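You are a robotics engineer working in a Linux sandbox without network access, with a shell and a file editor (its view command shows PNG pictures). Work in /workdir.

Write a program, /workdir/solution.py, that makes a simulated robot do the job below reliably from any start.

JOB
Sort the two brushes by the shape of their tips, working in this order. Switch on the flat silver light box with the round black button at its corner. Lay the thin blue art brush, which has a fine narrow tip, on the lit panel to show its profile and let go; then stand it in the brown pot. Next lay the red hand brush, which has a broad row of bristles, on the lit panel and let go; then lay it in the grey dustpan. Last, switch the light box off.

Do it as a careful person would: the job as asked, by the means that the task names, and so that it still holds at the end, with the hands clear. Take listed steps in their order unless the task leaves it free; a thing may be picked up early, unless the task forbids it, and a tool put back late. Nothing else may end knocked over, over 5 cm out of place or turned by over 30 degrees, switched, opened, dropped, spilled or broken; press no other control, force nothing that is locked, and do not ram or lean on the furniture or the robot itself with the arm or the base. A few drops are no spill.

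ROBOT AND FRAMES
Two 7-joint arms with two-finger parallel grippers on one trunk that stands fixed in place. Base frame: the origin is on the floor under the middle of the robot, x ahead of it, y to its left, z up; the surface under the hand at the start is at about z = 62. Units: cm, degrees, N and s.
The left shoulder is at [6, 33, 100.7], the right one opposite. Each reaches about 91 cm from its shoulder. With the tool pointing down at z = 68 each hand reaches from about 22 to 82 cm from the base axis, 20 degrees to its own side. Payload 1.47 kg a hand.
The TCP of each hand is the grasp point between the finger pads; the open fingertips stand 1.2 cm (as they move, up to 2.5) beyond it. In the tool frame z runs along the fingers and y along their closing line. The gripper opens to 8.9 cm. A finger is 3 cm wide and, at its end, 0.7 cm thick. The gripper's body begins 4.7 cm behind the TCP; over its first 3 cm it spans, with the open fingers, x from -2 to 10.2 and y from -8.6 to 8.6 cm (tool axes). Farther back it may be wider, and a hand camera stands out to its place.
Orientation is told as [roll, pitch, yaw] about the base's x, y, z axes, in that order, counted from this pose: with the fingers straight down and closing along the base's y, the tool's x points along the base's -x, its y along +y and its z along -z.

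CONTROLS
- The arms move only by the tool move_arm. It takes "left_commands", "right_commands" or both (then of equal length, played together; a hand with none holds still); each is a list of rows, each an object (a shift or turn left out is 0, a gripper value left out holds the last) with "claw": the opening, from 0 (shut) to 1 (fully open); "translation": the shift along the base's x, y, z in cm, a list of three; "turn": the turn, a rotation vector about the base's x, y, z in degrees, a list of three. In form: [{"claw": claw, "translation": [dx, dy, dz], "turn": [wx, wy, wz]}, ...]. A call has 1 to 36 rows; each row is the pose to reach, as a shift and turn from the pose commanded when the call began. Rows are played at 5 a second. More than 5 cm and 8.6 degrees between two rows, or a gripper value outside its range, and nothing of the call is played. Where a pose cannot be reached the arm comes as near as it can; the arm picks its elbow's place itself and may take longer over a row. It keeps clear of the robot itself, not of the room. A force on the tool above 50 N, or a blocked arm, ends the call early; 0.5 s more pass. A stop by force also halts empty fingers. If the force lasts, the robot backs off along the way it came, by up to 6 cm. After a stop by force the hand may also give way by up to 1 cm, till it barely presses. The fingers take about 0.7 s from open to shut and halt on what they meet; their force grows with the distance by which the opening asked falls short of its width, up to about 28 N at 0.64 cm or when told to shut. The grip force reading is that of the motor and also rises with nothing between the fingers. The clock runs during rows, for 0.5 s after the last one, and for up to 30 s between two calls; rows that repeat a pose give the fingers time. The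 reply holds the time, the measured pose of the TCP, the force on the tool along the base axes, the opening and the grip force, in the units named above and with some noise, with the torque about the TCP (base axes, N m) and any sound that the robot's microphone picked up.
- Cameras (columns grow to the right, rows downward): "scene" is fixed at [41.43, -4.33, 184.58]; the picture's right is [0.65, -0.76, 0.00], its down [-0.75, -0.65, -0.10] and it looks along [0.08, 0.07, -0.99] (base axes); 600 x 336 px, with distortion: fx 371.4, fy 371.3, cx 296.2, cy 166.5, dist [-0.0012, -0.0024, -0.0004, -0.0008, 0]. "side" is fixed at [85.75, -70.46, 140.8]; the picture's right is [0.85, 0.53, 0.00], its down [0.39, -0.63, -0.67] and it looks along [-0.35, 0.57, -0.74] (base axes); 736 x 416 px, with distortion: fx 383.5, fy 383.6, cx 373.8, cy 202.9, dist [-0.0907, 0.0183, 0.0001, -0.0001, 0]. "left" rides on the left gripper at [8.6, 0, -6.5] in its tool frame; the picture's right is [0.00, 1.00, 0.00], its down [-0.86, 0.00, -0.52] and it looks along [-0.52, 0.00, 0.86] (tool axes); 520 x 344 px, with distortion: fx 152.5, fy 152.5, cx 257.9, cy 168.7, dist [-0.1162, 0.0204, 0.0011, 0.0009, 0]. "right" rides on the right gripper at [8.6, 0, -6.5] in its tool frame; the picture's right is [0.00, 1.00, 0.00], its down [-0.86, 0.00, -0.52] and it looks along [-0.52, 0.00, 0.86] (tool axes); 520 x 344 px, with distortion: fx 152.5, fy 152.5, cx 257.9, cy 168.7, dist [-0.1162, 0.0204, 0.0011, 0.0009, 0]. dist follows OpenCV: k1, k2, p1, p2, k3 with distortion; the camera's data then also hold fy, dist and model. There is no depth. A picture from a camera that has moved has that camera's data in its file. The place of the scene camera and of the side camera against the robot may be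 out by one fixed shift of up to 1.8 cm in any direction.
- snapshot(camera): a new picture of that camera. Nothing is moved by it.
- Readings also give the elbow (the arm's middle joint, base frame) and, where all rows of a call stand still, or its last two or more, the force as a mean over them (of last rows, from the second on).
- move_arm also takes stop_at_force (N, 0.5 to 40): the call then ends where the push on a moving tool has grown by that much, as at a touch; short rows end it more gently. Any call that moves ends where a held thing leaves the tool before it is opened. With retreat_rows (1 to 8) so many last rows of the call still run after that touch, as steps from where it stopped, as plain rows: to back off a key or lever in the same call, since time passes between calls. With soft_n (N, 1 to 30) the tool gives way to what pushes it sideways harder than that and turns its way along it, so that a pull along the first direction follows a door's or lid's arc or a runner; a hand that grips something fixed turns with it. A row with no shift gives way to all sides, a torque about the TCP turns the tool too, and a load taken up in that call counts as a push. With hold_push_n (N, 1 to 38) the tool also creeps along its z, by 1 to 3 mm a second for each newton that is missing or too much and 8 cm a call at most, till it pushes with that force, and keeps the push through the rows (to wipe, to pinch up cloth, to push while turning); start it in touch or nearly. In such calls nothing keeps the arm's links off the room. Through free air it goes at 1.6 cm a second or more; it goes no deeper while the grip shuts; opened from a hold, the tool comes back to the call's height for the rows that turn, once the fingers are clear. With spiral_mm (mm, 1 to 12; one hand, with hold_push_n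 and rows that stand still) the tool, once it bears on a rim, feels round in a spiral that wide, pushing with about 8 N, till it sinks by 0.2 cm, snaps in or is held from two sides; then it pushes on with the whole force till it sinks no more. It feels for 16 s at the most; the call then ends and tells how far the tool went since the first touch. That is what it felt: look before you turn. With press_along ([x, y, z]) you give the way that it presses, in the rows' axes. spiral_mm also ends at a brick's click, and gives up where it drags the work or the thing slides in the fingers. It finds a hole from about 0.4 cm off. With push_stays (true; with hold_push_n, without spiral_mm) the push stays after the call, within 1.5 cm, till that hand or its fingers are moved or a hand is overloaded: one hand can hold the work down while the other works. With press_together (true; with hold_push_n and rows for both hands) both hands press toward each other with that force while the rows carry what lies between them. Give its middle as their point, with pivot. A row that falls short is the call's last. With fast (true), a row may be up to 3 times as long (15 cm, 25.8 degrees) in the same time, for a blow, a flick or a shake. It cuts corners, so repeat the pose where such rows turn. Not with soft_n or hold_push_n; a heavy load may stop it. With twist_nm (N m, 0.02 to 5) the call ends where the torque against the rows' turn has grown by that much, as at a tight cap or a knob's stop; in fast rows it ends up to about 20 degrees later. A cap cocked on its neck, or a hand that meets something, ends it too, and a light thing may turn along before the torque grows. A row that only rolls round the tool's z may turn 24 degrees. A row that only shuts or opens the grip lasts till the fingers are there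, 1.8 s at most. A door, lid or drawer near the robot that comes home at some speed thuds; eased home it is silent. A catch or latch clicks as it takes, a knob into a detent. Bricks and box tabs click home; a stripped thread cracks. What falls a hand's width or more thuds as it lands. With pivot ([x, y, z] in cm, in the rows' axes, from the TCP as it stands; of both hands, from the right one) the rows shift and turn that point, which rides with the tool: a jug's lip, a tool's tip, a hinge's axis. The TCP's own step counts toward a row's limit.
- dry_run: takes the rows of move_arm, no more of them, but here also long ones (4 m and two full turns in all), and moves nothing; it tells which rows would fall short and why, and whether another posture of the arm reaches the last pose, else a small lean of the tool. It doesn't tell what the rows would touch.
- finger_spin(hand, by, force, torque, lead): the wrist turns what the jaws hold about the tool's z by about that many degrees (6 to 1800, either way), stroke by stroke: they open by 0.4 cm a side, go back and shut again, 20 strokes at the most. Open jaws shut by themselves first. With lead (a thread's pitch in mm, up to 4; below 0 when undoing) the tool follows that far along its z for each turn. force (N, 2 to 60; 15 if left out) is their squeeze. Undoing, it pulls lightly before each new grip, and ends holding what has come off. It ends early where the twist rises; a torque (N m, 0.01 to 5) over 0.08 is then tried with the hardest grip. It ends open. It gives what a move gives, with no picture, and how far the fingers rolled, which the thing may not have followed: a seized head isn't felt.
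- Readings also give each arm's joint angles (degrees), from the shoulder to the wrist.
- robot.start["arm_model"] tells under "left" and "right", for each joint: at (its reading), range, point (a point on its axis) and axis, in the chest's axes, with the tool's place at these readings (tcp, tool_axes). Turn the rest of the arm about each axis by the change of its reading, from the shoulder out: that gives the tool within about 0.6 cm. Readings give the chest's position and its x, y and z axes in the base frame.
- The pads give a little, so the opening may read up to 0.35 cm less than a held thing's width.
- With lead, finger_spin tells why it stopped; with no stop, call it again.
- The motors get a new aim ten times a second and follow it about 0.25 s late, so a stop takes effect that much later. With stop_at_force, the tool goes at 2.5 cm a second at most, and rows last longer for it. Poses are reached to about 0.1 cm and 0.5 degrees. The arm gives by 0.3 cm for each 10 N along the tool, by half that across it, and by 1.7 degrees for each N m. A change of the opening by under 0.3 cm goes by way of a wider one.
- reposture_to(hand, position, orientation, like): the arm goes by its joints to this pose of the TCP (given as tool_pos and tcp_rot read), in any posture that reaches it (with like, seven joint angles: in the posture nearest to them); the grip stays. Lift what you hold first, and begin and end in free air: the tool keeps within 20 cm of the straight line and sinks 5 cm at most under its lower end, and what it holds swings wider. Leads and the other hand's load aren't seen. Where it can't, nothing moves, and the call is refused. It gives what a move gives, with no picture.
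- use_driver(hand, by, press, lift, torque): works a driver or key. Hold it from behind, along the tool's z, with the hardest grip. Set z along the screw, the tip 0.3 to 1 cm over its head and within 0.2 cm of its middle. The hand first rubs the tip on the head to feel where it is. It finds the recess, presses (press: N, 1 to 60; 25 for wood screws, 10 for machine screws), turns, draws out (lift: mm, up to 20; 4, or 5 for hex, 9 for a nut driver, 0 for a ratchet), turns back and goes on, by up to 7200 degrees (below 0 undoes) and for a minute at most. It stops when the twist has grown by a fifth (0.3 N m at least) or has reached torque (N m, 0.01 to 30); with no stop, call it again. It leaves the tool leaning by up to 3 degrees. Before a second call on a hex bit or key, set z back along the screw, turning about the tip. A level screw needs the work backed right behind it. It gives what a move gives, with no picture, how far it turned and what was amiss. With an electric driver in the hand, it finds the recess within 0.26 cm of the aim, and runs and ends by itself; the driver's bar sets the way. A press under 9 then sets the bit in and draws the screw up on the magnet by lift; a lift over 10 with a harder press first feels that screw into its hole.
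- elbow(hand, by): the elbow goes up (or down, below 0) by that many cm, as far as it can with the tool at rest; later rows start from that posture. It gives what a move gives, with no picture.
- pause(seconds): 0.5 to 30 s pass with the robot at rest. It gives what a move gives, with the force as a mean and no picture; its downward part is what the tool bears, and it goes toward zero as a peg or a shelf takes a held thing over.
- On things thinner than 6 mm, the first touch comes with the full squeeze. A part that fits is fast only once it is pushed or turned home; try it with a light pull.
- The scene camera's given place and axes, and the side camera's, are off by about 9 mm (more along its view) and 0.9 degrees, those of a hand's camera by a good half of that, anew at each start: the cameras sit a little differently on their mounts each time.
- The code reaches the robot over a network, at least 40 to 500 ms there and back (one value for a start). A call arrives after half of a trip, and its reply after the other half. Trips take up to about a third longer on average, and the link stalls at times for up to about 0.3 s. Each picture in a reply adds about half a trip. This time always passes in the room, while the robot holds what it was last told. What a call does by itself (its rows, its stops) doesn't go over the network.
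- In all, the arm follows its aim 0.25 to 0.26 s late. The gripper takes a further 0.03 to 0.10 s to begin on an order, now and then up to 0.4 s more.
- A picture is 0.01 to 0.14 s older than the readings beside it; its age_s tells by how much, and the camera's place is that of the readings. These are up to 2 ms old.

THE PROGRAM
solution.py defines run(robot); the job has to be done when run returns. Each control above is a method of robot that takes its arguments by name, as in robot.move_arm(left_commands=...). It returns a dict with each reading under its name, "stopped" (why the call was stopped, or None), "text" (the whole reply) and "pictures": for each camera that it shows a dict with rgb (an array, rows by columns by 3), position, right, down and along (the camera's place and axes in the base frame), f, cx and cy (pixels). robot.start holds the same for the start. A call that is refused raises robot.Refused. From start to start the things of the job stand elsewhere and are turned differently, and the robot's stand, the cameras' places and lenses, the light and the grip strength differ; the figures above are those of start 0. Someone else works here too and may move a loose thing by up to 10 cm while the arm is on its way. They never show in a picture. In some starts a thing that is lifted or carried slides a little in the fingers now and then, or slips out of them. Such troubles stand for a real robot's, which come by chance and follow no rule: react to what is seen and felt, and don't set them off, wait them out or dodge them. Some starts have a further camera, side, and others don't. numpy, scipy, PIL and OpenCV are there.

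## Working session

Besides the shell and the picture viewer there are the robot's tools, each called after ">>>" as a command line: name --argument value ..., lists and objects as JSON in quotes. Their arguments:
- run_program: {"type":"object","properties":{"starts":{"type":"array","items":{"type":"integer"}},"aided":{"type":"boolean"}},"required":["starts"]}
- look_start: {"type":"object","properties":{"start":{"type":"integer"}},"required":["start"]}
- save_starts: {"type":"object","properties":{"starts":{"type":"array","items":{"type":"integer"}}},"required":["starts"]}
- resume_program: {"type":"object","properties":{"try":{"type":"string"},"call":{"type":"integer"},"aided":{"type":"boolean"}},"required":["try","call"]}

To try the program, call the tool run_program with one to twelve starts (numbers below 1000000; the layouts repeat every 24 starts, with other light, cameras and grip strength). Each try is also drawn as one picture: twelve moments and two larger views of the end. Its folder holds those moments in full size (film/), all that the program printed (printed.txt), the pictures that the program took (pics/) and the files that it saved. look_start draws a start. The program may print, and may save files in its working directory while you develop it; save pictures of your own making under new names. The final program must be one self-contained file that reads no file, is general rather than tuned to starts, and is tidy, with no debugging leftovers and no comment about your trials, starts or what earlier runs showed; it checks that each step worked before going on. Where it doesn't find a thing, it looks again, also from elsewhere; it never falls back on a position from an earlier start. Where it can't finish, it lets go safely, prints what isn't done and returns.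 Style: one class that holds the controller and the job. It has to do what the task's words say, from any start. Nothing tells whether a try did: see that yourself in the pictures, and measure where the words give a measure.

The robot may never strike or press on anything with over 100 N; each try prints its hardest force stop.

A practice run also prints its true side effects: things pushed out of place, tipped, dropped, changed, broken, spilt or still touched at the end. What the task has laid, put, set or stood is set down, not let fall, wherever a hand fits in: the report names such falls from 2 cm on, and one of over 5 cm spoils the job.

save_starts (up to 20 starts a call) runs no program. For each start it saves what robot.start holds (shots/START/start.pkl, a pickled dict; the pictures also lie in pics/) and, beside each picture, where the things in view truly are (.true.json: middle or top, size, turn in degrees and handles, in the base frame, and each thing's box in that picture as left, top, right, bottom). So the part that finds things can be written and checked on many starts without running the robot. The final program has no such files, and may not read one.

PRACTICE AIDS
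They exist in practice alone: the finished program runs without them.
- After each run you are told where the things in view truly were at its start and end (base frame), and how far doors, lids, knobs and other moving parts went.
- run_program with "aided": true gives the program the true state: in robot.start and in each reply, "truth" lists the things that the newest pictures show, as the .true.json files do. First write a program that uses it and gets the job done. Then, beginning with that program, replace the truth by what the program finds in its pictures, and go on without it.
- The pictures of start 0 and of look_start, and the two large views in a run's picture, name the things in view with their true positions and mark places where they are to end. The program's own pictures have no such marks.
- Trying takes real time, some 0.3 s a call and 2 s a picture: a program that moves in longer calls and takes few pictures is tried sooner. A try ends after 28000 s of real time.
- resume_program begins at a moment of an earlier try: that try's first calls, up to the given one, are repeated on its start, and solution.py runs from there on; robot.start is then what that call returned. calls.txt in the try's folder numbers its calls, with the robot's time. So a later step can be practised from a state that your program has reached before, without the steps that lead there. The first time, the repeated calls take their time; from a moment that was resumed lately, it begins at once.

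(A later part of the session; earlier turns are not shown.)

```bash
cd /workdir && cat src/30_vision.py
```

```text
    # ------------------------------------------------------------------ cameras

    @staticmethod
    def distort(view, x, y):
        k1, k2, p1, p2, k3 = view["dist"]
        square = x * x + y * y
        gain = 1 + square * (k1 + square * (k2 + square * k3))
        return (x * gain + 2 * p1 * x * y + p2 * (square + 2 * x * x),
                y * gain + 2 * p2 * x * y + p1 * (square + 2 * y * y))

    def project(self, view, points):
        """Columns and rows of base-frame points; those behind the lens fall outside the picture."""
        seen = (points - view["origin"]).astype(np.float32) @ view["axes"].T.astype(np.float32)
        depth = np.maximum(seen[..., 2], 1e-3)
        x, y = np.clip(seen[..., 0] / depth, -3, 3), np.clip(seen[..., 1] / depth, -3, 3)
        x, y = self.distort(view, x, y)
        return x * view["f"][0] + view["centre"][0], y * view["f"][1] + view["centre"][1]

    def unproject(self, view, pixels):
        """Unit rays of pixels, in the camera's axes."""
        goal = (pixels - view["centre"]) / view["f"]
        plain = goal.copy()
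        for _ in range(40):
            plain += 0.5 * (goal - np.stack(self.distort(view, plain[..., 0], plain[..., 1]), -1))
        rays = np.concatenate([plain, np.ones_like(plain[..., :1])], -1)
        return rays / np.linalg.norm(rays, axis=-1, keepdims=True)

    def lens(self, camera, picture):
        axes = np.array([picture["right"], picture["down"], picture["along"]], float)
        axes /= np.linalg.norm(axes, axis=1, keepdims=True)
        return {"camera": camera, "axes": axes,
                "origin": np.array(picture["position"]) + self.camera_shift.get(camera, np.zeros(3)) @ axes,
                "f": (float(picture["f"]), float(picture.get("fy", picture["f"]))),
                "centre": (float(picture["cx"]), float(picture["cy"])),
                "dist": [float(k) for k in picture.get("dist", np.zeros(5))]}

    def snapshot(self, camera):
        return self.robot.snapshot(camera=camera)["pictures"][camera]

    def look(self, camera):
        return self.make_view(camera, self.snapshot(camera))

    def calibrate(self, hand, pictures):
        """Correct a hand camera's place by where it sees the open fingertips."""
        levels = [picture["rgb"].max(2).astype(np.float32) for picture in pictures]
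        levels = [level / max(np.percentile(level[200:280, 140:380], 10), 1) for level in levels]
        for level in [np.max(levels, 0)] + levels:
            dark = cv2.morphologyEx((level[175:] < 1.55).astype(np.uint8), cv2.MORPH_OPEN, np.ones((3, 3)))
            labels = cv2.connectedComponents(dark)[1]
            tips = []
            for first, last in ((150, 230), (285, 365)):
                counts = np.bincount(labels[60:90, first:last].ravel(), minlength=2)
                rows, columns = np.nonzero(labels[:, first:last] == counts[1:].argmax() + 1)
                if len(rows):
                    tips.append([first + columns[rows < rows.min() + 5].mean(), 175 + rows.min()])
            if len(tips) < 2 or abs(tips[0][1] - tips[1][1]) > 3 or tips[0][1] < 180:
                continue
            view = self.lens(hand, pictures[-1])
            tcp, tool = self.measured(hand)
            rays = self.unproject(view, np.array(tips)) @ view["axes"]
            across = np.eye(3) - rays[:, :, None] * rays[:, None]
            ends = tcp + FINGERTIPS @ tool.T
            shift = np.linalg.solve(across.sum(0), np.einsum("nij,nj->i", across, ends)) - view["origin"]
            if np.linalg.norm(shift) < 2.5:
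                self.camera_shift[hand] += view["axes"] @ shift
                return

    def unhidden(self, view, rays):
        """Which rays pass the arms and what they hold."""
        clear = np.ones(rays.shape[:2], bool)
        for hand in HANDS:
            balls = self.present_balls(hand)
            own = hand == view["camera"]
            for *middle, radius in balls[len(LINK_BALLS):-3] if own else balls:
                offset = middle - view["origin"]
                room = offset @ offset - (radius + (0.2 if own else 1.0)) ** 2
                if room > 0:
                    clear &= rays @ offset < np.sqrt(room)
        return clear

    def wood_tone(self, camera, tones, on_desk):
        """The desk's log colour, against which all colours are judged whatever the light."""
        if camera not in self.wood:
            bright = tones[tones[..., 1] > np.percentile(tones[..., 1], 40)]
            warmth = bright[:, 0] - bright[:, 2]
            grey = np.median(bright[warmth < np.percentile(warmth, 40)], 0)
            self.wood[camera] = grey - grey[1] + WOOD_TONE
        for slack in (0.06, 0.04):
            change = tones - self.wood[camera]
            alike = on_desk & (np.abs(np.diff(change)) < slack).all(-1) & (np.abs(change[..., 1]) < 0.7)
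            if alike.sum() > 200:
                self.wood[camera] = np.median(tones[alike], 0)
        return self.wood[camera]

    def make_view(self, camera, picture):
        """A picture with its lens and, for each colour, a map from -1 (no) over 0 (hidden) to 1."""
        view = self.lens(camera, picture)
        rgb = picture["rgb"]
        height, width = rgb.shape[:2]
        if camera not in self.rays:
            pixels = np.stack(np.meshgrid(np.arange(1.0, width, 3), np.arange(1.0, height, 3)), -1)
            self.rays[camera] = self.unproject(view, pixels)
        rays = self.rays[camera] @ view["axes"]
        clear = self.unhidden(view, rays)
        ground = view["origin"] + rays * (view["origin"][2] - DESK_Z) / np.maximum(-rays[..., 2:], 1e-3)
        tone = np.log(cv2.GaussianBlur(rgb.astype(np.float32), (0, 0), 0.6) + 3)
        tone -= self.wood_tone(camera, tone[1::3, 1::3], clear & self.on_desk(ground, 0)).astype(np.float32)
        light = tone.mean(2)
        red_green, green_blue = tone[..., 0] - tone[..., 1], tone[..., 1] - tone[..., 2]
        warmth = red_green + green_blue
        ramp = self.ramp
        level = rgb.astype(np.float32).mean(2)
        around = cv2.morphologyEx(level, cv2.MORPH_CLOSE, np.ones((13, 13)))
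        white = ramp(level, 200, 220)
        streak = ramp(around - level, 8, 50) * ramp(around, 205, 220)  # a thin shadow on the lit panel
        neutral = np.maximum(ramp(-warmth, 0.10, 0.28), white)
        colours = {
            "wood": ramp(-np.abs(warmth), -0.28, -0.10) * ramp(-red_green, -0.25, -0.12) * ramp(light, -0.7, -0.4),
            "warm": ramp(warmth, -0.25, 0.0),
            "silver": neutral * ramp(light, -0.35, -0.1),
            "grey": neutral * ramp(-light, -0.3, -0.1) * ramp(light, -1.0, -0.6),
            "black": ramp(-light, 0.45, 0.95) * ramp(-red_green, -0.3, -0.1),
            "dark": ramp(-light, -0.05, 0.65),
            "red": ramp(red_green - np.maximum(green_blue, 0), 0.18, 0.45),
            "maroon": ramp(red_green, 0.05, 0.2) * ramp(-green_blue, 0.0, 0.1),
            "brown": ramp(green_blue, 0.05, 0.2) * ramp(red_green, -0.02, 0.08),
            "cool": np.maximum(ramp(-warmth, 0.0, 0.8) * (1 - white), streak),
            "blue": np.maximum(ramp(-green_blue, 0.22, 0.42) * ramp(-warmth, 0.3, 0.5), streak),
            "white": white,
        }
        seen = np.kron(clear, np.ones((3, 3), np.float32))
        seen = cv2.copyMakeBorder(seen, 0, 3, 0, 3, cv2.BORDER_REPLICATE)[:height, :width]
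        view["maps"] = {name: (2 * value - 1).astype(np.float32) * seen for name, value in colours.items()}
        view["maps"].update(seen=np.ascontiguousarray(seen), tone=tone, level=level)
        return view

    def sample(self, view, points, *names):
        """The named maps' values where base-frame points appear."""
        columns, rows = self.project(view, points)
        count = columns.size
        block = [np.resize(axis.astype(np.float32), (count // 1024 + 1, 1024)) for axis in (columns, rows)]
        values = [cv2.remap(view["maps"][name], *block, cv2.INTER_LINEAR) for name in names]
        values = [v.reshape(-1, *v.shape[2:])[:count].reshape(columns.shape + v.shape[2:]) for v in values]
        return values[0] if len(names) == 1 else values

    # ------------------------------------------------------------------ finding things

    def make_shapes(self):
        """For each thing: search steps (cm, degrees), its turn of symmetry, and its coloured parts.

        A part is (colour, weight, points); a weight below 0 says that the colour is absent there.
        """
        grid, span = self.grid, np.linspace

        def ring(radius, z, count=16):
            return radius * self.heading(np.arange(count) * 360 / count) + [0, 0, z]

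        def frame(x, y, z):
            return np.vstack([grid([-x, x], span(-y, y, 14), z), grid(span(-x, x, 11), [-y, y], z)])

        def ends(reach):
            return np.vstack([grid(reach, 0, 5.2), grid(np.negative(reach), 0, 7.0)])

        shaft = span(-7.5, 7.5, 14)
        head, handle = span(-0.5, 13.4, 10), span(-13.4, -2.5, 8)
        shapes = {
            "light box": (2.0, 6, 180, [
                ("silver", 3, np.vstack([frame(15.3, 20.3, 2.2), frame(8, 12, 2.2)[::3]])),
                ("wood", 1, frame(17.8, 22.8, 1.0)), ("silver", -2, frame(17.0, 22.0, 1.5))]),
            "lit panel": (1.5, 6, 180, [
                ("white", 1, np.vstack([frame(*PANEL_HALF - inset, BOX_HEIGHT) for inset in (0.8, 3)])),
                ("white", -1, frame(*PANEL_HALF + 0.8, BOX_HEIGHT))]),
            "button": (0.3, 360, 360, [
                ("dark", 1, np.vstack([ring(0.55, 0, 8), ring(0.25, 0, 4)])), ("dark", -1, ring(1.3, 0))]),
            "art brush": (0.4, 3, 180, [
                ("cool", 3, grid(shaft, 0, ART_RADIUS)), ("blue", 2, grid(shaft, 0, ART_RADIUS)),
                ("cool", -3, grid(shaft, [-1.0, 1.0], ART_RADIUS)),
                ("blue", -0.5, grid([-9.2, -8.6, 8.6, 9.2], 0, ART_RADIUS))]),
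            "hand brush": (0.8, 5, 360, [
                ("red", 3, grid(head, [-1.0, 0, 1.0], 5.6)), ("red", 2, grid(handle, [-0.4, 0.4], 6.7)),
                ("red", -2, grid(head, [-2.6, 2.6], 5.6)), ("red", -2, grid(handle, [-1.7, 1.7], 6.7)),
                ("red", 1, ends([13.0, 13.4, 13.8])), ("red", -1, ends([14.6, 15.2, 16.0])),
                ("wood", -1, grid(span(1, 11, 6), 0, [2, 3.5]))]),
            "fallen brush": (0.8, 5, 360, [
                ("red", 3, grid(head, 0, 2.0)), ("red", 3, grid(handle, [-0.4, 0.4], 1.8)),
                ("red", -2, grid(head, [-2.8, 2.8], 2.0)), ("red", -2, grid(handle, [-1.8, 1.8], 1.8)),
                ("red", -1, grid([-14.9, 14.9], [-0.5, 0.5], 1.8))]),
            "pot": (0.8, 360, 360, [
                ("brown", 2, np.vstack([ring(2.7, z, 8) for z in (1, 3, 5)])), ("brown", 2, ring(3.2, 8.2)),
                ("brown", -2, ring(4.5, 8.5)), ("brown", -1, ring(4.3, 0.3))]),
            "dustpan": (1.2, 5, 360, [
                ("grey", 2, grid([1, 5, 9], span(-9, 9, 5), 0.3)), ("grey", 1, grid(12.2, span(-10, 10, 9), 0.3)),
                ("black", 3, grid([13.7, 16.5], span(-11.3, 11.3, 9), 0.3)),
                ("black", -1, grid(17.9, span(-11, 11, 9), 0)),
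                ("black", -1, grid([15.5, 16.7], [-13.0, 13.0], 0)),
                ("grey", 1, grid(span(-15, -6, 6), 0, 5.3)),
                ("wood", 1, grid(span(-15, -9, 4), [-2.5, 2.5], 5.3))]),
        }
        return shapes

    def agreement(self, view, parts, poses):
        """How well a thing at these poses explains the picture (-1 to 1), and the share in sight."""
        total = sum(abs(weight) for _, weight, _ in parts)
        score, share = 0.0, 0.0
        for colour, weight, points in parts:
            value, seen = self.sample(view, self.to_base(poses[:, None], points), colour, "seen")
            score = score + weight * value.mean(1) / total
            share = share + abs(weight) * seen.mean(1) / total
        return score, share

    def match(self, view, name, middle, radius):
        """The pose within a radius that best explains the picture: (pose, score, share in sight)."""
        step, turn, symmetry, parts = self.shapes[name]
        offsets = self.grid(*[np.arange(-radius, radius + step / 2, step)] * 2, 0)
        places = middle[:3] + offsets[np.linalg.norm(offsets, axis=1) <= radius + step]
        places = places[self.on_desk(places, 3.0)]
        if name != "button":
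            places[:, 2] = DESK_Z if name in FORMS["light box"] else self.ground(places)
        if not len(places):
            return np.append(middle[:3], 0), -1.0, 0.0
        colour, _, points = parts[0]
        promise = self.sample(view, places + [0, 0, points[:, 2].mean()], colour)
        places = places[np.argsort(-promise)[:1000]]
        yaws = np.arange(0, symmetry, turn)
        poses = np.column_stack([np.repeat(places, len(yaws), 0), np.tile(yaws, len(places))])
        sparse = [(colour, weight, points[::1 + len(points) // 20]) for colour, weight, points in parts]
        scores = self.agreement(view, sparse, poses)[0]
        around = np.arange(-2, 3) / 2
        nudges = self.grid(around * step, around * step, 0, around * turn if turn < 360 else 0)
        found = []
        for _ in range(4):
            pose = poses[scores.argmax()]
            alike = np.abs(self.wrap(poses[:, 3] - pose[3])) < 20
            scores[alike & (np.linalg.norm(poses[:, :2] - pose[:2], axis=1) < 4 * step)] = -1
            for scale in (1.5, 1.0, 0.5, 0.3):
                trials = pose + nudges * scale
                value = self.agreement(view, parts, trials)[0]
                weight = np.exp((value - value.max()) / 0.004)
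                pose = weight @ trials / weight.sum()
            score, share = self.agreement(view, parts, pose[None])
            found.append((pose, float(score[0]), float(share[0])))
        return max(found, key=lambda hit: hit[1])

    def fit_desk(self, views):
        """The desk's pose, square to the light box, from its back and side edges."""
        def edges(x, y):
            return np.vstack([self.grid(np.linspace(-30, 30, 16), [-y, y], 0),
                              self.grid(x, np.linspace(-44, 44, 23), 0)])

        parts = [("warm", -np.sign(offset), edges(*DESK_HALF + offset)) for offset in (-3, -1, 1, 3)]
        box = self.things["light box"]
        box = box + [0, 0, 0, 180 * (self.heading(box[3]) @ box[:3] < 0)]
        poses = self.compose(box, self.grid(np.arange(-18, 19), np.arange(-27, 28), 0, 0))
        return poses[sum(self.agreement(view, parts, poses)[0] for view in views).argmax()]

    def on_desk(self, places, beyond):
        if "desk" not in self.things:
            return (places[..., 0] > 12) & (np.hypot(places[..., 0], places[..., 1]) < 110)
        return (np.abs(self.to_local(self.things["desk"], places)[..., :2]) < DESK_HALF + beyond).all(-1)

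    def ground(self, places):
        """The height of the desk or the light box under these places."""
        on_box = (np.abs(self.to_local(self.things["light box"], places)[..., :2]) < BOX_HALF).all(-1)
        return DESK_Z + BOX_HEIGHT * on_box

    def face_box(self, view, pose):
        """Turn a light box's outline so that its button is at the right corner."""
        if "light box" in self.things:
            return pose + [0, 0, 0, 180 * (abs(self.wrap(pose[3] - self.things["light box"][3])) > 90)]
        hits = []
        for turn in (0, 180):
            turned = pose + [0, 0, 0, turn]
            hits.append((self.match(view, "button", self.to_base(turned, BUTTON), 2.0)[1], turned))
        score, turned = max(hits, key=lambda hit: hit[0])
        return turned if score > 0.35 else None

    def face_art_brush(self, view, shaft):
        """The art brush's pose on the line of its shaft, from how blue and how dark that line is."""
        along = np.arange(-20, 20, 0.2)
        strip = self.to_base(shaft, self.grid(along, np.linspace(-1.4, 1.4, 15), ART_RADIUS))
        tone, seen = self.sample(view, strip.reshape(-1, 15, 3), "tone", "seen")
        left, right = tone[:, :2].mean(1), tone[:, -2:].mean(1)
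        plain = (seen.min(1) > 0.9) & (np.abs(left - right).max(1) < 0.35)
        contrast = tone.mean(1) - (left + right) / 2
        measured = np.stack([contrast[:, 2] - contrast[:, 0], -contrast.mean(1)]) * plain
        middles, sides = self.grid(np.arange(-9, 9, 0.1), [1, -1]).T
        places = sides[:, None] * (along - middles[:, None])
        expected = np.stack([np.interp(places, ART_PROFILE[0], row) for row in ART_PROFILE[1:]], 1) * plain
        sizes = np.linalg.norm(expected, axis=2) * np.linalg.norm(measured, axis=1)
        fits = ((expected * measured).sum(2) / np.maximum(sizes, 1e-6)) @ [0.6, 0.4]
        best = fits.argmax()
        if fits[best] < 0.7:
            return None
        return self.compose(shaft, [middles[best], 0, 0, 90 - 90 * sides[best]])

    def find_lamp(self, views):
        """Keep clear of the dark red shade over the desk: the space that looks so from every side."""
        points = self.to_base(self.things["desk"], self.grid(
            np.arange(-30, 36, 1.5), np.arange(-48, 55, 1.5), np.arange(20, 52, 1.5)))
        votes = np.array([self.sample(view, points, "maroon") for view in views])
        hull = points[((votes > 0.3).sum(0) >= 2) & (votes > -0.3).all(0)]
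        if len(hull) < 40:
            return False
        middle = np.median(hull, 0)
        hull = hull[np.linalg.norm(hull - middle, axis=1) < 13]
        self.things["lamp"] = np.append(hull.mean(0), 0)
        self.solids["lamp"] = (5.0, [(0, 0, 1, 0, 0, 9, 8)])
        return True

    def spot(self, view, name, reach, least_share):
        """Look for a thing in a picture, within reach of where it was or anywhere: (form, pose, score)."""
        middle, radius = (self.things[name], reach) if reach else (np.array([45, 0, DESK_Z]), 95)
        hits = [(form, *self.match(view, form, middle, radius)) for form in FORMS.get(name, [name])]
        form, pose, score, share = max(hits, key=lambda hit: hit[2])
        if score < LEAST_SCORE[name] * share or share < least_share:
            return None
        if name == "light box":
            pose = self.face_box(view, pose)
            if form == "lit panel" and pose is not None:
                form, pose = name, self.compose(pose, [-PANEL_MIDDLE[0], 0, 0, 0])
        elif form == "art brush":
            pose = self.face_art_brush(view, pose)
        return None if pose is None else (form, pose, score, share)

    def notice(self, views, name, reach=None, least_share=0.65):
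        """Update a thing's pose from the best of these pictures; tells whether any showed it."""
        found = []
        for view in views:
            hit = self.spot(view, name, reach, least_share)
            if hit:
                distance = np.linalg.norm(hit[1][:3] - view["origin"])
                doubt = (0.3 + 0.0006 * distance ** 2 if view["camera"] in HANDS else 3.0) / hit[3] ** 3
                found.append((hit[2] - 0.05 * doubt, doubt, *hit[:2]))
        if not found:
            return False
        _, doubt, form, pose = max(found, key=lambda hit: hit[0])
        known = self.doubt.get(name, np.inf)
        if doubt <= known + 0.3 or np.linalg.norm((pose - self.things[name])[:2]) > doubt + known:
            self.things[name], self.form[name], self.doubt[name] = pose, form, doubt
        return True
```

```bash
cd /workdir && cat src/40_plan.py src/50_move.py
```

```text
    # ------------------------------------------------------------------ planning

    @staticmethod
    def strain(gap, margin):
        """A cost that is slight where a gap exceeds its margin, and 10 where none is left."""
        return 10 * np.exp(np.minimum(-3 * gap / margin, 4))

    def crowding(self, balls, without=()):
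        """The cost of each row of balls for coming near the room and the things."""
        cost = np.zeros(len(balls))
        balls = balls.astype(np.float32)
        for name, pose in self.things.items():
            if name in without or name == self.held:
                continue
            margin, blocks = self.solids[self.form.get(name, name)]
            local = self.to_local(pose, balls[..., :3]).astype(np.float32)
            gap = np.inf
            for block in np.array(blocks, np.float32):
                beyond = np.maximum(np.abs(local - block[:3]) - block[3:6], 0)
                flat = np.maximum(np.hypot(beyond[..., 0], beyond[..., 1]) - block[6], 0)
                gap = np.minimum(gap, np.hypot(flat, beyond[..., 2]))
            cost += self.strain((gap - balls[..., 3]).min(1), margin)
        return cost

    def awkwardness(self, hand, joints, misses, carried, without=()):
        """The cost of rows of joint angles: reach, joint stops, the other arm, the room and the things."""
        low, high = self.arms[hand]["range"].T
        room = np.minimum(joints - low, high - joints)
        room[:, 3] = np.minimum(joints[:, 3] - 40, room[:, 3])
        balls = self.arm_balls(hand, joints, carried)
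        other = self.resting_balls(HANDS[hand == "left"])
        own = balls[:, 1::2, None]
        apart = np.linalg.norm(own[..., :3] - other[:, :3], axis=3) - own[..., 3] - other[:, 3]
        return (self.strain(room, 18).sum(1) + 10 * misses + self.strain(apart.min((1, 2)), 8)
                + self.crowding(balls, without))

    def rest_pose(self, hand, inward=0.0, tilt=0.0):
        """A high pose near the shoulder; swung inward, the hand camera overlooks the desk."""
        yaw = self.wrap(self.things["desk"][3]) - SIDE[hand] * inward
        wrist = self.arms[hand]["points"][1] + 31 * self.heading(yaw) + [0, 0, 34]
        return self.backed_off([*wrist, yaw + SIDE[hand] * 28, tilt], -25)

    def resting_balls(self, hand):
        joints = self.posture(hand, self.rest_pose(hand)[None])[0]
        return self.arm_balls(hand, joints, np.array([[0, 0, -5, 8.0], [0, 0, -15, 7.0]]))[0]

    def pose_cost(self, hand, poses, opening, without):
        """The cost of working at tool poses (any array of them), coming in along the fingers."""
        cost = 0.0
        for distance in (0, 5, HOVER):
            near = self.backed_off(poses.reshape(-1, 5), distance)
            cost = np.maximum(cost, self.awkwardness(
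                hand, *self.posture(hand, near), self.hand_balls(opening), without))
        return cost.reshape(poses.shape[:-1])

    def grasps(self, name):
        """Ways to hold a brush, as tool poses in its frame, and how much each is disliked."""
        if name == "art brush":
            ways = np.vstack([self.grid(np.arange(-7, 7, 1.5), [0, 180], [-20, 0, 20]),
                              self.grid([0.5, 2], 0, STANDING_TILTS)])
            along, flip, tilt = ways.T
            height, dislike = 0.12, np.abs(along + 0.5) * 0.12 + np.abs(tilt) * 0.015
        else:
            along, flip, tilt = self.grid([1, 3, 5.5], [0, 180], [-30, -15, 0, 15, 25]).T
            height, dislike = 3.8, np.abs(along - 3) * 0.4 + np.abs(tilt) * 0.03
        grasps = np.column_stack([along, 0 * along, 0 * along, flip, tilt])
        grasps[:, 2] = height + FINGER_CORNER * np.abs(np.sin(np.radians(tilt)))
        return self.backed_off(grasps, self.finger_reach(WIDTH[name])), dislike

    def places(self, name, target):
        """Poses at which a brush can be laid on the panel or in the dustpan, and their costs."""
        balls = self.thing_balls(name)
        if target == "light box":
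            local = self.grid(np.arange(-9, 6, 2.0), np.arange(-12, 13, 3.0), BOX_HEIGHT, np.arange(0, 360, 15))
            cost = self.strain(self.panel_margin(name, local), 3.0)
        else:
            local = self.grid(np.arange(3, 11, 1.0), np.arange(-6, 7, 1.0), PAN_FLOOR, np.arange(0, 360, 10))
            cost = 0.06 * np.sum((local[:, :2] - PAN_MIDDLE[:2]) ** 2, 1)
        places = self.compose(self.things[target], local[cost < 4])
        middles = self.to_base(places[:, None], balls[:, :3])
        placed = np.dstack([middles, np.broadcast_to(balls[:, 3], middles.shape[:2])])
        cost = cost[cost < 4] + self.crowding(placed, (name, "light box") if target == "light box" else (name,))
        good = np.flatnonzero(cost < cost.min() + 1.5)
        good = good[np.random.default_rng(0).permutation(len(good))[:140]]
        return places[good], cost[good]

    def panel_margin(self, name, local):
        """How far a brush at these poses in the light box's frame lies inside the panel's edge."""
        balls = self.thing_balls(name)
        middles = self.to_base(local[..., None, :], balls[:, :3]) - PANEL_MIDDLE
        return (PANEL_HALF - np.abs(middles[..., :2]) - balls[:, 3:]).min((-1, -2))

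    def standing_poses(self, grasps, yaws):
        """Tool poses [grasp, yaw] that put the art brush's butt on the pot's floor, leaning ahead."""
        lean = np.radians(LEAN)
        along, above = grasps[:, :1] + ART_HALF, grasps[:, 2:3] - ART_RADIUS
        local = np.zeros((len(grasps), len(yaws), 5))
        local[..., 0] = 0.4 + along * np.sin(lean) - above * np.cos(lean)
        local[..., 2] = POT_FLOOR + along * np.cos(lean) + above * np.sin(lean)
        local[..., 4] = grasps[:, 4:] + 90 - LEAN
        return self.compose(np.column_stack([np.tile(self.things["pot"][:3], (len(yaws), 1)), yaws]), local)

    def endings(self, hand, name, target, grasps):
        """For each grasp, tool poses that bring a brush to the target, and their costs."""
        if target == "pot":
            poses = self.standing_poses(grasps, np.arange(0, 360, 15))
            fit = np.flatnonzero((grasps[:, 3] == 0) & (grasps[:, 4] <= max(STANDING_TILTS)))
            cost = np.full(poses.shape[:2], 99.0)
            if len(fit):
                cost[fit] = np.maximum(*[self.pose_cost(hand, poses[fit] + [0, 0, rise, 0, 0], JAWS[name], [name])
                                         for rise in (0, POT_HEIGHT + 2)])
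            return poses, cost
        places, cost = self.places(name, target)
        poses = self.compose(places, grasps[:, None])
        without = (name, "light box") if target == "light box" else (name,)
        return poses, cost + self.pose_cost(hand, poses, JAWS[name], without)

    def onward_cost(self, name):
        """For each place on the panel, the least cost of taking a brush from there to where it belongs."""
        grasps, dislike = self.grasps(name)
        places = self.places(name, "light box")[0]
        best = []
        for hand in HANDS:
            ending = dislike + self.endings(hand, name, HOME[name], grasps)[1].min(1)
            fit = np.argsort(ending)[:12]
            poses = self.compose(places, grasps[fit, None])
            best.append((ending[fit, None] + self.pose_cost(hand, poses, JAWS[name], (name, "light box"))).min(0))
        return np.min(best, 0)

    def plan_grasp(self, name, target):
        """The hand and grasp that best take a brush from where it lies to the target, and the cost."""
        grasps, dislike = self.grasps(name)
        thing = self.things[name]
        without = (name, "light box") if thing[2] > DESK_Z + 1 else (name,)
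        onward = self.onward_cost(name) if target == "light box" else 0
        plans = []
        for hand in HANDS:
            poses = self.wound(hand, self.compose(thing, grasps))
            taking = dislike + self.pose_cost(hand, poses, JAWS[name], without)
            fit = np.argsort(taking)[:16 if target == "light box" else None]
            ends, cost = self.endings(hand, name, target, grasps[fit])
            cost = taking[fit] + (cost + onward + self.detour(hand, poses[fit, None], ends)).min(1)
            plans.append((cost.min(), hand, grasps[fit[cost.argmin()]]))
        return min(plans, key=lambda plan: plan[0])

    def plan_ending(self, target):
        """The tool pose at which the held brush is best put down at the target, and the cost."""
        hand, name = self.holder, self.held
        ends, cost = self.endings(hand, name, target, self.grasp[None])
        cost = cost[0] + self.detour(hand, self.pose(hand), ends[0])
        if target == "light box":
            cost += self.onward_cost(name)
        return cost.min(), ends[0, cost.argmin()]

    def detour(self, hand, start, ends):
        """A small cost for long ways and turns."""
        change = self.wound(hand, ends) - start
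        return 0.02 * np.linalg.norm(change[..., :2], axis=-1) + 0.006 * np.abs(change[..., 3])

    def route(self, hand, goal):
        """The corners of a clear way for the tool from where it is to the goal."""
        start, goal = self.pose(hand), self.wound(hand, goal)
        middle = (start + goal) / 2
        routes = []
        for rise in (None, 0, 4, 9, 16):
            for aside in np.vstack([np.zeros(3), *[r * self.heading(np.arange(0, 360, 60)) for r in (9, 20)]]):
                corners = np.array([start, start, middle + [*aside, 0, 0], goal, goal])
                if rise is not None:
                    corners[1:4, 2] = max(start[2], goal[2]) + rise
                routes.append(corners)
                if aside.any() and rise in (0, 9):
                    routes.append(np.array([start, [*corners[2, :3], *start[3:]], corners[2],
                                            [*corners[2, :3], *goal[3:]], goal]))
        routes = np.array(routes)
        part = np.linspace(0, 1, 9)[1:, None]
        paths = (routes[:, :-1, None] * (1 - part) + routes[:, 1:, None] * part).reshape(len(routes), -1, 5)
        joints, misses = self.follow(hand, self.joints(hand), paths)
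        cost = self.awkwardness(hand, joints.reshape(-1, 7), 0.3 * misses.ravel(), self.carried_balls(hand))
        cost = cost.reshape(len(routes), -1)
        if hand == self.holder:
            cost += 1.5 * ~self.on_desk(paths[..., :3], -6.0)
        length = np.linalg.norm(np.diff(routes[..., :3], axis=1), axis=2).sum(1)
        best = (cost.max(1) + 2 * cost.mean(1) + 0.03 * length).argmin()
        if cost[best].max() > max(TOO_COSTLY, cost[best, 0] + 2):
            raise RuntimeError(f"no clear way for the {hand} hand")
        return routes[best, 1:]

    # ------------------------------------------------------------------ moving

    def send(self, hand, poses, opening=None, **options):
        """Play tool poses as the rows of one call; returns why it was stopped, or None."""
        tcp, tool = self.aim[hand]
        turns = Rotation.from_matrix(self.tool_axes(poses) @ tool.T).as_rotvec(degrees=True)
        rows = [{"translation": (pose[:3] - tcp).tolist(), "turn": turn.tolist()} for pose, turn in zip(poses, turns)]
        if opening is not None:
            rows = [dict(row, claw=opening / FULL_OPENING) for row in rows]
        self.readings.update(self.robot.move_arm(**{hand + "_commands": rows}, **options))
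        self.aim[hand] = poses[-1, :3], self.tool_axes(poses[-1])
        tcp, tool = self.measured(hand)
        astray = np.linalg.norm(tcp - self.aim[hand][0]) > 0.8 or np.abs(tool - self.aim[hand][1]).max() > 0.04
        if self.readings["stopped"] or astray:
            self.aim[hand] = tcp, tool
        self.check_hold()
        return self.readings["stopped"]

    def glide(self, hand, corners, opening=None):
        """Move through free air along tool poses, starting and stopping gently."""
        corners = np.vstack([self.pose(hand), corners])
        change = np.diff(corners, axis=0)
        stride = 2.5 if hand == self.holder else 4.0
        rows = np.maximum(np.linalg.norm(change[:, :3], axis=1) / stride, np.linalg.norm(change[:, 3:], axis=1) / 7.5)
        marks = np.append(0, np.cumsum(rows + 1e-6))
        calls = int(np.ceil(marks[-1] / 21))
        share = marks[-1] / calls
        speed = np.array([0.25, 0.5, 0.75] + [1] * int(np.ceil(max(share - 3, 0))) + [0.75, 0.5, 0.25, 0])
        for call in range(calls):
            times = share * (call + np.cumsum(speed) / speed.sum())
            poses = np.column_stack([np.interp(times, marks, column) for column in corners.T])
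            if self.send(hand, poses, opening):
                raise RuntimeError(f"the {hand} arm was stopped on its way")
        if np.linalg.norm(self.pose(hand)[:3] - corners[-1, :3]) > 1.0:
            raise RuntimeError(f"the {hand} arm fell short")

    def creep(self, hand, goal, force):
        """Move straight to a tool pose, slowing toward its end; tells whether a touch ended the move."""
        start, goal = self.pose(hand), self.wound(hand, goal, self.joints(hand)[6])
        length = max(np.linalg.norm((goal - start)[:3]), 0.1)
        left = np.concatenate([np.arange(length - 0.3, 1.6, -max(0.5, length / 26)), np.arange(1.4, -0.1, -0.2)])
        poses = goal + (start - goal) * np.clip(left / length, 0, 1)[:, None]
        return bool(self.send(hand, poses, stop_at_force=force))

    def set_jaws(self, hand, opening, rows=1):
        """Open or shut the fingers with the tool at rest; more rows make it slower."""
        openings = np.linspace(self.opening(hand), opening, rows + 1)[1:]
        commands = [{"claw": float(np.clip(value / FULL_OPENING, 0, 1))} for value in openings]
        self.readings.update(self.robot.move_arm(**{hand + "_commands": commands}))

    def check_hold(self):
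        if self.held and self.opening(self.holder) < LEAST_WIDTH[self.held]:
            name = self.held
            self.let_go()
            raise RuntimeError(f"the {name} is not in the fingers")

    def let_go(self):
        """Note that the held brush now lies about where the hand is."""
        self.things[self.held][:2] = self.pose(self.holder)[:2]
        self.doubt[self.held] = np.inf
        self.holder = self.held = self.grasp = None

    def unswivel(self, hand):
        """Bring the elbow back above the arm if it has swung out to a side."""
        like = self.posture(hand, self.pose(hand)[None])[0][0]
        like[6] = np.clip(like[6], -165, 165)
        cost = self.awkwardness(hand, np.linspace(self.joints(hand), like, 9), 0, self.carried_balls(hand))
        if abs(self.joints(hand)[2]) < 30 or cost.max() > max(TOO_COSTLY, cost[0] + 2):
            return
        try:
            self.readings.update(self.robot.reposture_to(
                hand=hand, position=self.readings[hand + "_tool_pos"],
                orientation=self.readings[hand + "_tcp_rot"], like=like.tolist()))
        except self.robot.Refused:
            return
        self.aim[hand] = self.measured(hand)

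    def travel(self, hand, goal, opening=None):
        self.glide(hand, self.route(hand, goal), opening)

    def rest(self, hand):
        goal = self.rest_pose(hand)
        if np.abs(self.pose(hand) - self.wound(hand, goal)).max() > 2:
            self.travel(hand, goal, None if hand == self.holder else FULL_OPENING)
            if hand != self.holder:
                self.unswivel(hand)

    def reach(self, hand, goal, opening=None):
        """Send a hand to a pose, with the other one out of its way."""
        self.rest(HANDS[hand == "left"])
        self.travel(hand, goal, opening)
```

```bash
cd /workdir && cat src/60_job.py debug_tail.py ed.py lg.py mm.py rp.py tp.py
```

```text
    # ------------------------------------------------------------------ the job

    def survey(self):
        """Find the light box, the desk, the lamp and the things to sort."""
        pictures = self.robot.start["pictures"]
        for hand in HANDS:
            self.calibrate(hand, [pictures[hand]])
        views = [self.make_view(camera, pictures[camera]) for camera in ("scene", *HANDS)]
        if not self.notice(views, "light box"):
            raise RuntimeError("the light box was not found")
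        self.things["desk"] = self.fit_desk(views)
        for name in MOVABLE:
            self.notice(views, name)
        for hand in HANDS:
            self.unswivel(hand)
            self.travel(hand, self.rest_pose(hand, 30, 28))
        self.find_lamp([self.look(camera) for camera in ("scene", *HANDS)])

    def search(self, name):
        """Find a thing anywhere on the desk, from more and more places."""
        for hand in HANDS:
            self.rest(hand)
        if self.notice([self.look(camera) for camera in ("scene", *HANDS)], name):
            return
        raise RuntimeError(f"the {name} was not found")

    def close_look(self, hand, name):
        """Look from a hand at a thing and what stands round it; returns the picture."""
        view = self.look(hand)
        for other in MOVABLE:
            if other not in (name, self.held) and self.form.get(other, "standing brush") != "standing brush":
                self.notice([view], other, 12)
        if not self.notice([view], name, 13, 0.4):
            self.doubt[name] = np.inf
            raise RuntimeError(f"the {name} is no longer where it was")
        return view

    def lit(self, view):
        """Whether the panel shines."""
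        points = PANEL_MIDDLE + self.grid(np.linspace(-10, 10, 9), np.linspace(-16, 16, 13), 0)
        return self.sample(view, self.to_base(self.things["light box"], points), "white").mean() > 0

    def switch(self, on):
        """Press the button with shut fingers until the panel is as wanted."""
        def presses():
            button = self.to_base(self.things["light box"], BUTTON)
            return self.backed_off(self.grid(*button, np.arange(0, 360, 15), 0), self.finger_reach(0))

        plans = []
        for hand in HANDS:
            cost = self.pose_cost(hand, presses(), 0, ["light box"]) + self.detour(hand, self.pose(hand), presses())
            cost += 0.01 * np.abs(self.wrap(presses()[:, 3] - self.things["light box"][3] - 40))
            plans.append((cost.min(), hand, cost.argmin()))
        _, hand, best = min(plans)
        self.reach(hand, self.backed_off(presses()[best], HOVER + 6), 0)
        view = self.close_look(hand, "light box")
        if self.lit(view) == on:
            return
        button, score, _ = self.match(view, "button", self.to_base(self.things["light box"], BUTTON), 2.0)
        if score < 0.35:
            raise RuntimeError("the button was not found")
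        press = presses()[best]
        press[:2] = button[:2]
        self.glide(hand, [self.wound(hand, self.backed_off(press, 3))])
        self.creep(hand, self.backed_off(press, -0.7), 5.0)
        self.glide(hand, [self.wound(hand, self.backed_off(press, HOVER + 6))])
        if self.lit(self.look(hand)) != on:
            raise RuntimeError("the light box did not switch")

    def pick(self, name, target):
        """Take a brush in a way that suits the target."""
        if self.doubt.get(name, np.inf) == np.inf:
            self.search(name)
        for _ in range(4):
            cost, hand, grasp = self.plan_grasp(name, target)
            if cost > 2 * TOO_COSTLY:
                raise RuntimeError(f"no way to take the {name}")
            planned = self.compose(self.things[name], grasp)
            self.reach(hand, self.backed_off(planned, HOVER), JAWS[name])
            self.close_look(hand, name)
            pose = self.compose(self.things[name], grasp)
            if np.linalg.norm((pose - planned)[:3]) < 1.5 and abs(self.wrap(pose[3] - planned[3])) < 8:
                break
        else:
            raise RuntimeError(f"the {name} was not seen to lie still")
        pose = self.wound(hand, pose, self.joints(hand)[6])
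        self.glide(hand, [self.backed_off(pose, HOVER - 3)])
        self.creep(hand, pose - [0, 0, 0.3 * (name == "art brush"), 0, 0], 2.5)
        if self.pose(hand)[2] > pose[2] + 0.6:
            self.doubt[name] = np.inf
            raise RuntimeError(f"the fingers met something above the {name}")
        self.set_jaws(hand, 0, 2)
        self.holder, self.held, self.grasp = hand, name, grasp
        self.check_hold()
        self.glide(hand, [self.pose(hand) + [0, 0, 4, 0, 0]])

    def release(self, hand):
        name = self.held
        self.let_go()
        self.set_jaws(hand, JAWS[name], 3)
        self.glide(hand, [self.backed_off(self.pose(hand), HOVER)])

    def lay(self, name, target):
        """Lay a brush on the panel or in the dustpan, let go, and see that it lies there."""
        if not self.held:
            self.pick(name, target)
        hand = self.holder
        for _ in range(4):
            cost, pose = self.plan_ending(target)
            if cost > 2 * TOO_COSTLY:
                raise RuntimeError(f"no way to lay the {name} down")
            planned = self.things[target].copy()
            self.reach(hand, pose + [0, 0, 10, 0, 0])
            self.close_look(hand, target)
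            if np.linalg.norm((self.things[target] - planned)[:2]) < 1.0:
                break
        self.creep(hand, pose - [0, 0, 0.1, 0, 0], 2.5)
        self.release(hand)
        self.close_look(hand, name)

    def stand(self, name, target):
        """Stand the art brush in the pot, tip up, let go, and see that it stands there."""
        if not self.held:
            self.pick(name, target)
        hand = self.holder
        for _ in range(4):
            cost, pose = self.plan_ending(target)
            if cost > 2 * TOO_COSTLY:
                raise RuntimeError(f"no way to stand the {name} up")
            planned = self.things[target].copy()
            self.reach(hand, pose + [0, 0, POT_HEIGHT + 3, 0, 0])
            self.close_look(hand, target)
            shift = (self.things[target] - planned)[:2]
            if np.linalg.norm(shift) < 2.0:
                break
        pose[:2] += shift
        self.glide(hand, [self.wound(hand, pose + [0, 0, POT_HEIGHT + 1, 0, 0])])
        self.creep(hand, pose, 2.0)
        self.look(hand)
        self.release(hand)
        self.look(hand)
        self.things[name], self.form[name] = self.things[target].copy(), "standing brush"

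    def recover(self):
        """Raise the hands off whatever they are near."""
        for hand in HANDS:
            pose = self.pose(hand)
            if pose[2] < DESK_Z + 14:
                self.glide(hand, [pose + [0, 0, DESK_Z + 16 - pose[2], 0, 0]])

    def persist(self, step, *arguments):
        for _ in range(5):
            try:
                self.recover()
                step(*arguments)
                return True
            except (RuntimeError, self.robot.Refused) as trouble:
                print("Trying again:", trouble)
        return False

    def run(self):
        steps = [("find the things", self.survey),
                 ("switch the light box on", self.switch, True),
                 ("lay the art brush on the lit panel", self.lay, "art brush", "light box"),
                 ("stand the art brush in the pot", self.stand, "art brush", "pot"),
                 ("lay the hand brush on the lit panel", self.lay, "hand brush", "light box"),
                 ("lay the hand brush in the dustpan", self.lay, "hand brush", "dustpan"),
                 ("switch the light box off", self.switch, False)]
        while steps and self.persist(*steps[0][1:]):
            steps.pop(0)
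        for hand in HANDS:
            self.persist(self.rest, hand)
        print("Not done: " + "; ".join(step[0] for step in steps) if steps else "The job is done.")


def run(robot):
    BrushSorter(robot).run()


# ---- development wrapper
import time as _time, traceback as _tb
np.set_printoptions(precision=1, suppress=True, linewidth=200)
_NAMES = {"art brush": "art brush", "hand brush": "hand brush", "pot": "brush water pot", "dustpan": "dustpan", "light box": "light box"}
class _Spy:
    def __init__(s, robot):
        s._r = robot; s.start = robot.start; s.Refused = robot.Refused; s.n = 0; s.T = {}; s.note(robot.start)
    def note(s, rep):
        t = rep.get("truth") or []
        s.fresh = {x["name"] for x in t}
        for x in t: s.T[x["name"]] = x
    def __getattr__(s, k):
        f = getattr(s._r, k)
        def g(**a):
            s.n += 1
            try: rep = f(**a)
            except s.Refused as e:
                print(f"#{s.n} {k} REFUSED {str(e)[:200]}"); raise
            if k == "snapshot":
                s.note(rep); print(f"#{s.n} snap {a['camera']}")
            else:
                h = a.get("hand") or ("left" if "left_commands" in a else "right")
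                heard = [l for l in rep["text"].splitlines() if "heard" in l]
                print(f"#{s.n} {k[:4]} {h[0]} t{rep['time_s']:.0f} p{rep[h+'_tool_pos']} r{rep[h+'_tcp_rot']} F{rep[h+'_ft_force']} w{rep[h+'_width']} q{np.round(rep[h+'_joint angles']).astype(int).tolist()}", (rep["stopped"] or "")[:110], *heard)
            return rep
        return g
def _wrap(name, show):
    f = getattr(BrushSorter, name)
    def g(self, *a, **k):
        t = _time.process_time(); r = f(self, *a, **k); show(self, a, r, _time.process_time() - t); return r
    setattr(BrushSorter, name, g)
def _noticed(self, a, r, t):
    n = a[1]; T = self.robot.T.get(_NAMES[n]); txt = ""
    if r and T and T.get("centre") and _NAMES[n] in self.robot.fresh:
        p = self.things[n]; txt = f"err {np.array(p[:2]) - T['centre'][:2]} {self.wrap(p[3] - T['yaw'] - 90 * (n == 'light box')) * (n != 'pot'):.0f} tilt {T.get('tilt')}"
    print(f"   {n}: {r} {self.things.get(n)} {self.form.get(n) if self.form.get(n) != n else ''} d{self.doubt.get(n, 99):.1f} sc {self._sc} {txt}"); self._sc = []
def _matched(self, a, r, t):
    if a[1] != "button": self._sc.append(round(r[1], 2))
BrushSorter._sc = []
_wrap("match", _matched); _wrap("notice", _noticed)
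for _n in ("plan_grasp", "plan_ending", "find_lamp", "lit"):
    _wrap(_n, lambda self, a, r, t, n=_n: print(f"   {n} {[x for x in a if isinstance(x, str)]} -> {r} {self.things.get('lamp') if n == 'find_lamp' else ''} {getattr(self, 'glow', '') if n == 'lit' else ''} ({t:.1f}s)"))
import copy as _copy, pickle as _pickle, sys as _sys
_LOG = []
def _looked(self, a, r, t):
    _LOG.append(_copy.deepcopy(dict(call=self.robot.n, camera=a[0], why=[_sys._getframe(k).f_code.co_name for k in (3, 4)],
        readings={k: v for k, v in self.readings.items() if k not in ("pictures", "truth", "arm_model")},
        truth={k: v for k, v in self.robot.T.items() if k in self.robot.fresh},
        state={k: getattr(self, k) for k in ("things", "doubt", "form", "holder", "held", "grasp", "camera_shift", "wood", "solids")})))
    T = self.robot.T.get(self.held)
    if T and self.held in self.robot.fresh and T.get("centre"):
        tcp, tool = self.measured(self.holder); mid = (np.array([0, 0, 0.5 if self.held == "art brush" else 3.9]) - self.grasp[:3]) @ self.tool_axes(self.grasp)
        print(f"   in hand: off {(np.array(T['centre']) - tcp) @ tool - mid} tilt {T.get('tilt')}")
_wrap("snapshot", _looked)
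def run(robot):
    B = BrushSorter(_Spy(robot))
    try: B.run()
    except Exception: _tb.print_exc()
    _pickle.dump(dict(log=_LOG, start={k: v for k, v in robot.start.items() if k != "pictures"}), open("record.pkl", "wb"))
    print("\n".join(["."] * 3 + [" " * 2600]))
def sub(p,a,b,n=1):
    p='/workdir/src/'+p; s=open(p).read(); assert a in s,(p,a); open(p,'w').write(s.replace(a,b) if n==0 else s.replace(a,b,n))
def between(p,a,b,new):
    p='/workdir/src/'+p; s=open(p).read(); i=s.index(a); j=s.index(b,i) if b else len(s); open(p,'w').write(s[:i]+new+s[j:])
import sys,re
for d in sys.argv[1].split(','):
    lo,hi=(map(int,sys.argv[2].split('-')) if len(sys.argv)>2 else (0,999)); n=0
    for l in open(f'runs/{d}/printed.txt'):
        m=re.match(r'#(\d+)',l)
        if m: n=int(m[1])
        if lo<=n<=hi and not (len(sys.argv)>3 and re.match(r'   (pot|dustpan|hand brush|art brush|light box):',l)): print(l.rstrip().replace('the force on the tool changed by as much as was asked;','').replace('np.float64','')[:210])
# montage by run:call
import sys; from rp import *; from mont import mont
ims=[];labs=[]
for a in sys.argv[2:]:
    run,calls=a.split(':'); calls=[int(c) for c in calls.split(',')]
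    for e in shots(run):
        if e['call'] in calls: ims.append(cv2.resize(cv2.imread(e['file']),(520,344))); labs.append(f"{run[4:]} #{e['call']} {e['camera']}")
cv2.imwrite('v/a.jpg',mont(ims,int(sys.argv[1]),labs),[1,88])
# replay harness: recorded snapshots with the state at that moment
import sys,glob,pickle,json,types,copy,os,numpy as np,cv2
src=''.join(open(f).read() for f in sorted(glob.glob('/workdir/src/*.py')))
M=types.ModuleType('m'); exec(src,M.__dict__)
np.set_printoptions(precision=1,suppress=True,linewidth=220)
NAMES={"art brush":"art brush","hand brush":"hand brush","pot":"brush water pot","dustpan":"dustpan","light box":"light box"}
class R:
    Refused=KeyError
    def __init__(s,st): s.start=st
def pic(f):
    j=json.load(open(f[:-4]+'.json')); j['rgb']=cv2.imread(f)[...,::-1].copy(); return j
def shots(run):
    rec=pickle.load(open(f'/workdir/runs/{run}/record.pkl','rb'))
    fs=[f for f in sorted(glob.glob(f'/workdir/runs/{run}/pics/*.png')) if not os.path.basename(f).startswith('000_')]
    B0=M.BrushSorter(R(rec['start']))
    for k in ('scene','left','right'): B0.make_view(k,pic(f'/workdir/runs/{run}/pics/000_{k}.png'))
    for f,e in zip(fs,rec['log']):
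        e['file']=f; e['run']=run
        def make(e=e,f=f):
            B=copy.copy(B0); B.rays=B0.rays; B.readings=dict(e['readings'])
            for k,v in copy.deepcopy(e['state']).items():
                if k=='solids': v={**v,**M.SOLIDS}
                k=='wood' or setattr(B,k,v)
            p=pic(f); return B,B.make_view(e['camera'],p),p
        e['make']=make
        yield e
def true_pose(e,name):
    T=e['truth'].get(NAMES[name])
    if not T or not T.get('centre'): return None
    return np.array([*T['centre'],T['yaw']+90*(name=='light box'),T.get('tilt',0)])
def runs(pats): return [os.path.basename(os.path.dirname(f)) for p in pats for f in sorted(glob.glob(f'/workdir/runs/{p}/record.pkl'))]
# offline planning test with true poses
import sys,time,pickle,glob,types,numpy as np
from vis import truth
src=''.join(open(f).read() for f in sorted(glob.glob('src/*.py')))
M=types.ModuleType('m'); exec(src,M.__dict__)
from tv import R,true_poses
np.set_printoptions(precision=1,suppress=True,linewidth=220)
def setup(s):
    st=pickle.load(open(f'shots/{s}/start.pkl','rb')); B=M.BrushSorter(R(st)); P=true_poses({**truth(s+24),**truth(s)})
    B.things.update(P); bx=P['light box']; B.things['desk']=B.compose(bx,[1,-3,0,0]); B.things['lamp']=B.compose(bx,[-2,25,37,0]); B.solids['lamp']=(5.0,[(0,0,1,0,0,9,8)])
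    return B
def put(B,h,pose):
    pose=B.wound(h,pose); q=B.posture(h,pose[None])[0][0]
    B.readings[h+'_joint angles']=q; B.readings[h+'_tool_pos']=pose[:3]; B.readings[h+'_tcp_rot']=[0,-pose[4],pose[3]]
if __name__=='__main__':
  for s in map(int,sys.argv[1:]):
    B=setup(s); t=time.time(); out=[]
    for h in M.HANDS: put(B,h,B.rest_pose(h))
    for name,target in (('art brush','light box'),('art brush','pot'),('hand brush','light box'),('hand brush','dustpan')):
        c,h,g=B.plan_grasp(name,target); pk=B.compose(B.things[name],g); B.readings[h+'_width']=M.JAWS[name]
        try:
            r1=B.route(h,B.backed_off(pk,12)); put(B,h,pk+[0,0,4,0,0]); B.holder,B.held,B.grasp=h,name,g
            c2,e=B.plan_ending(target); r2=B.route(h,e+[0,0,11,0,0])
        except RuntimeError as x: out.append(f'FAIL {x}'); break
        ang=e[3]-g[3]; new=np.array([0,0,0,ang]); new[:3]=e[:3]-B.to_base(new,g[:3])
        out.append(f'{h[0]} {c:.1f} t{g[4]:.0f}')
        B.things[name]=new; B.holder=B.held=None
        if target=='pot': B.things[name]=B.things['pot']; B.form[name]='standing brush'
        put(B,h,B.rest_pose(h))
    print(s,' | '.join(out),'  %.1fs'%(time.time()-t))
```

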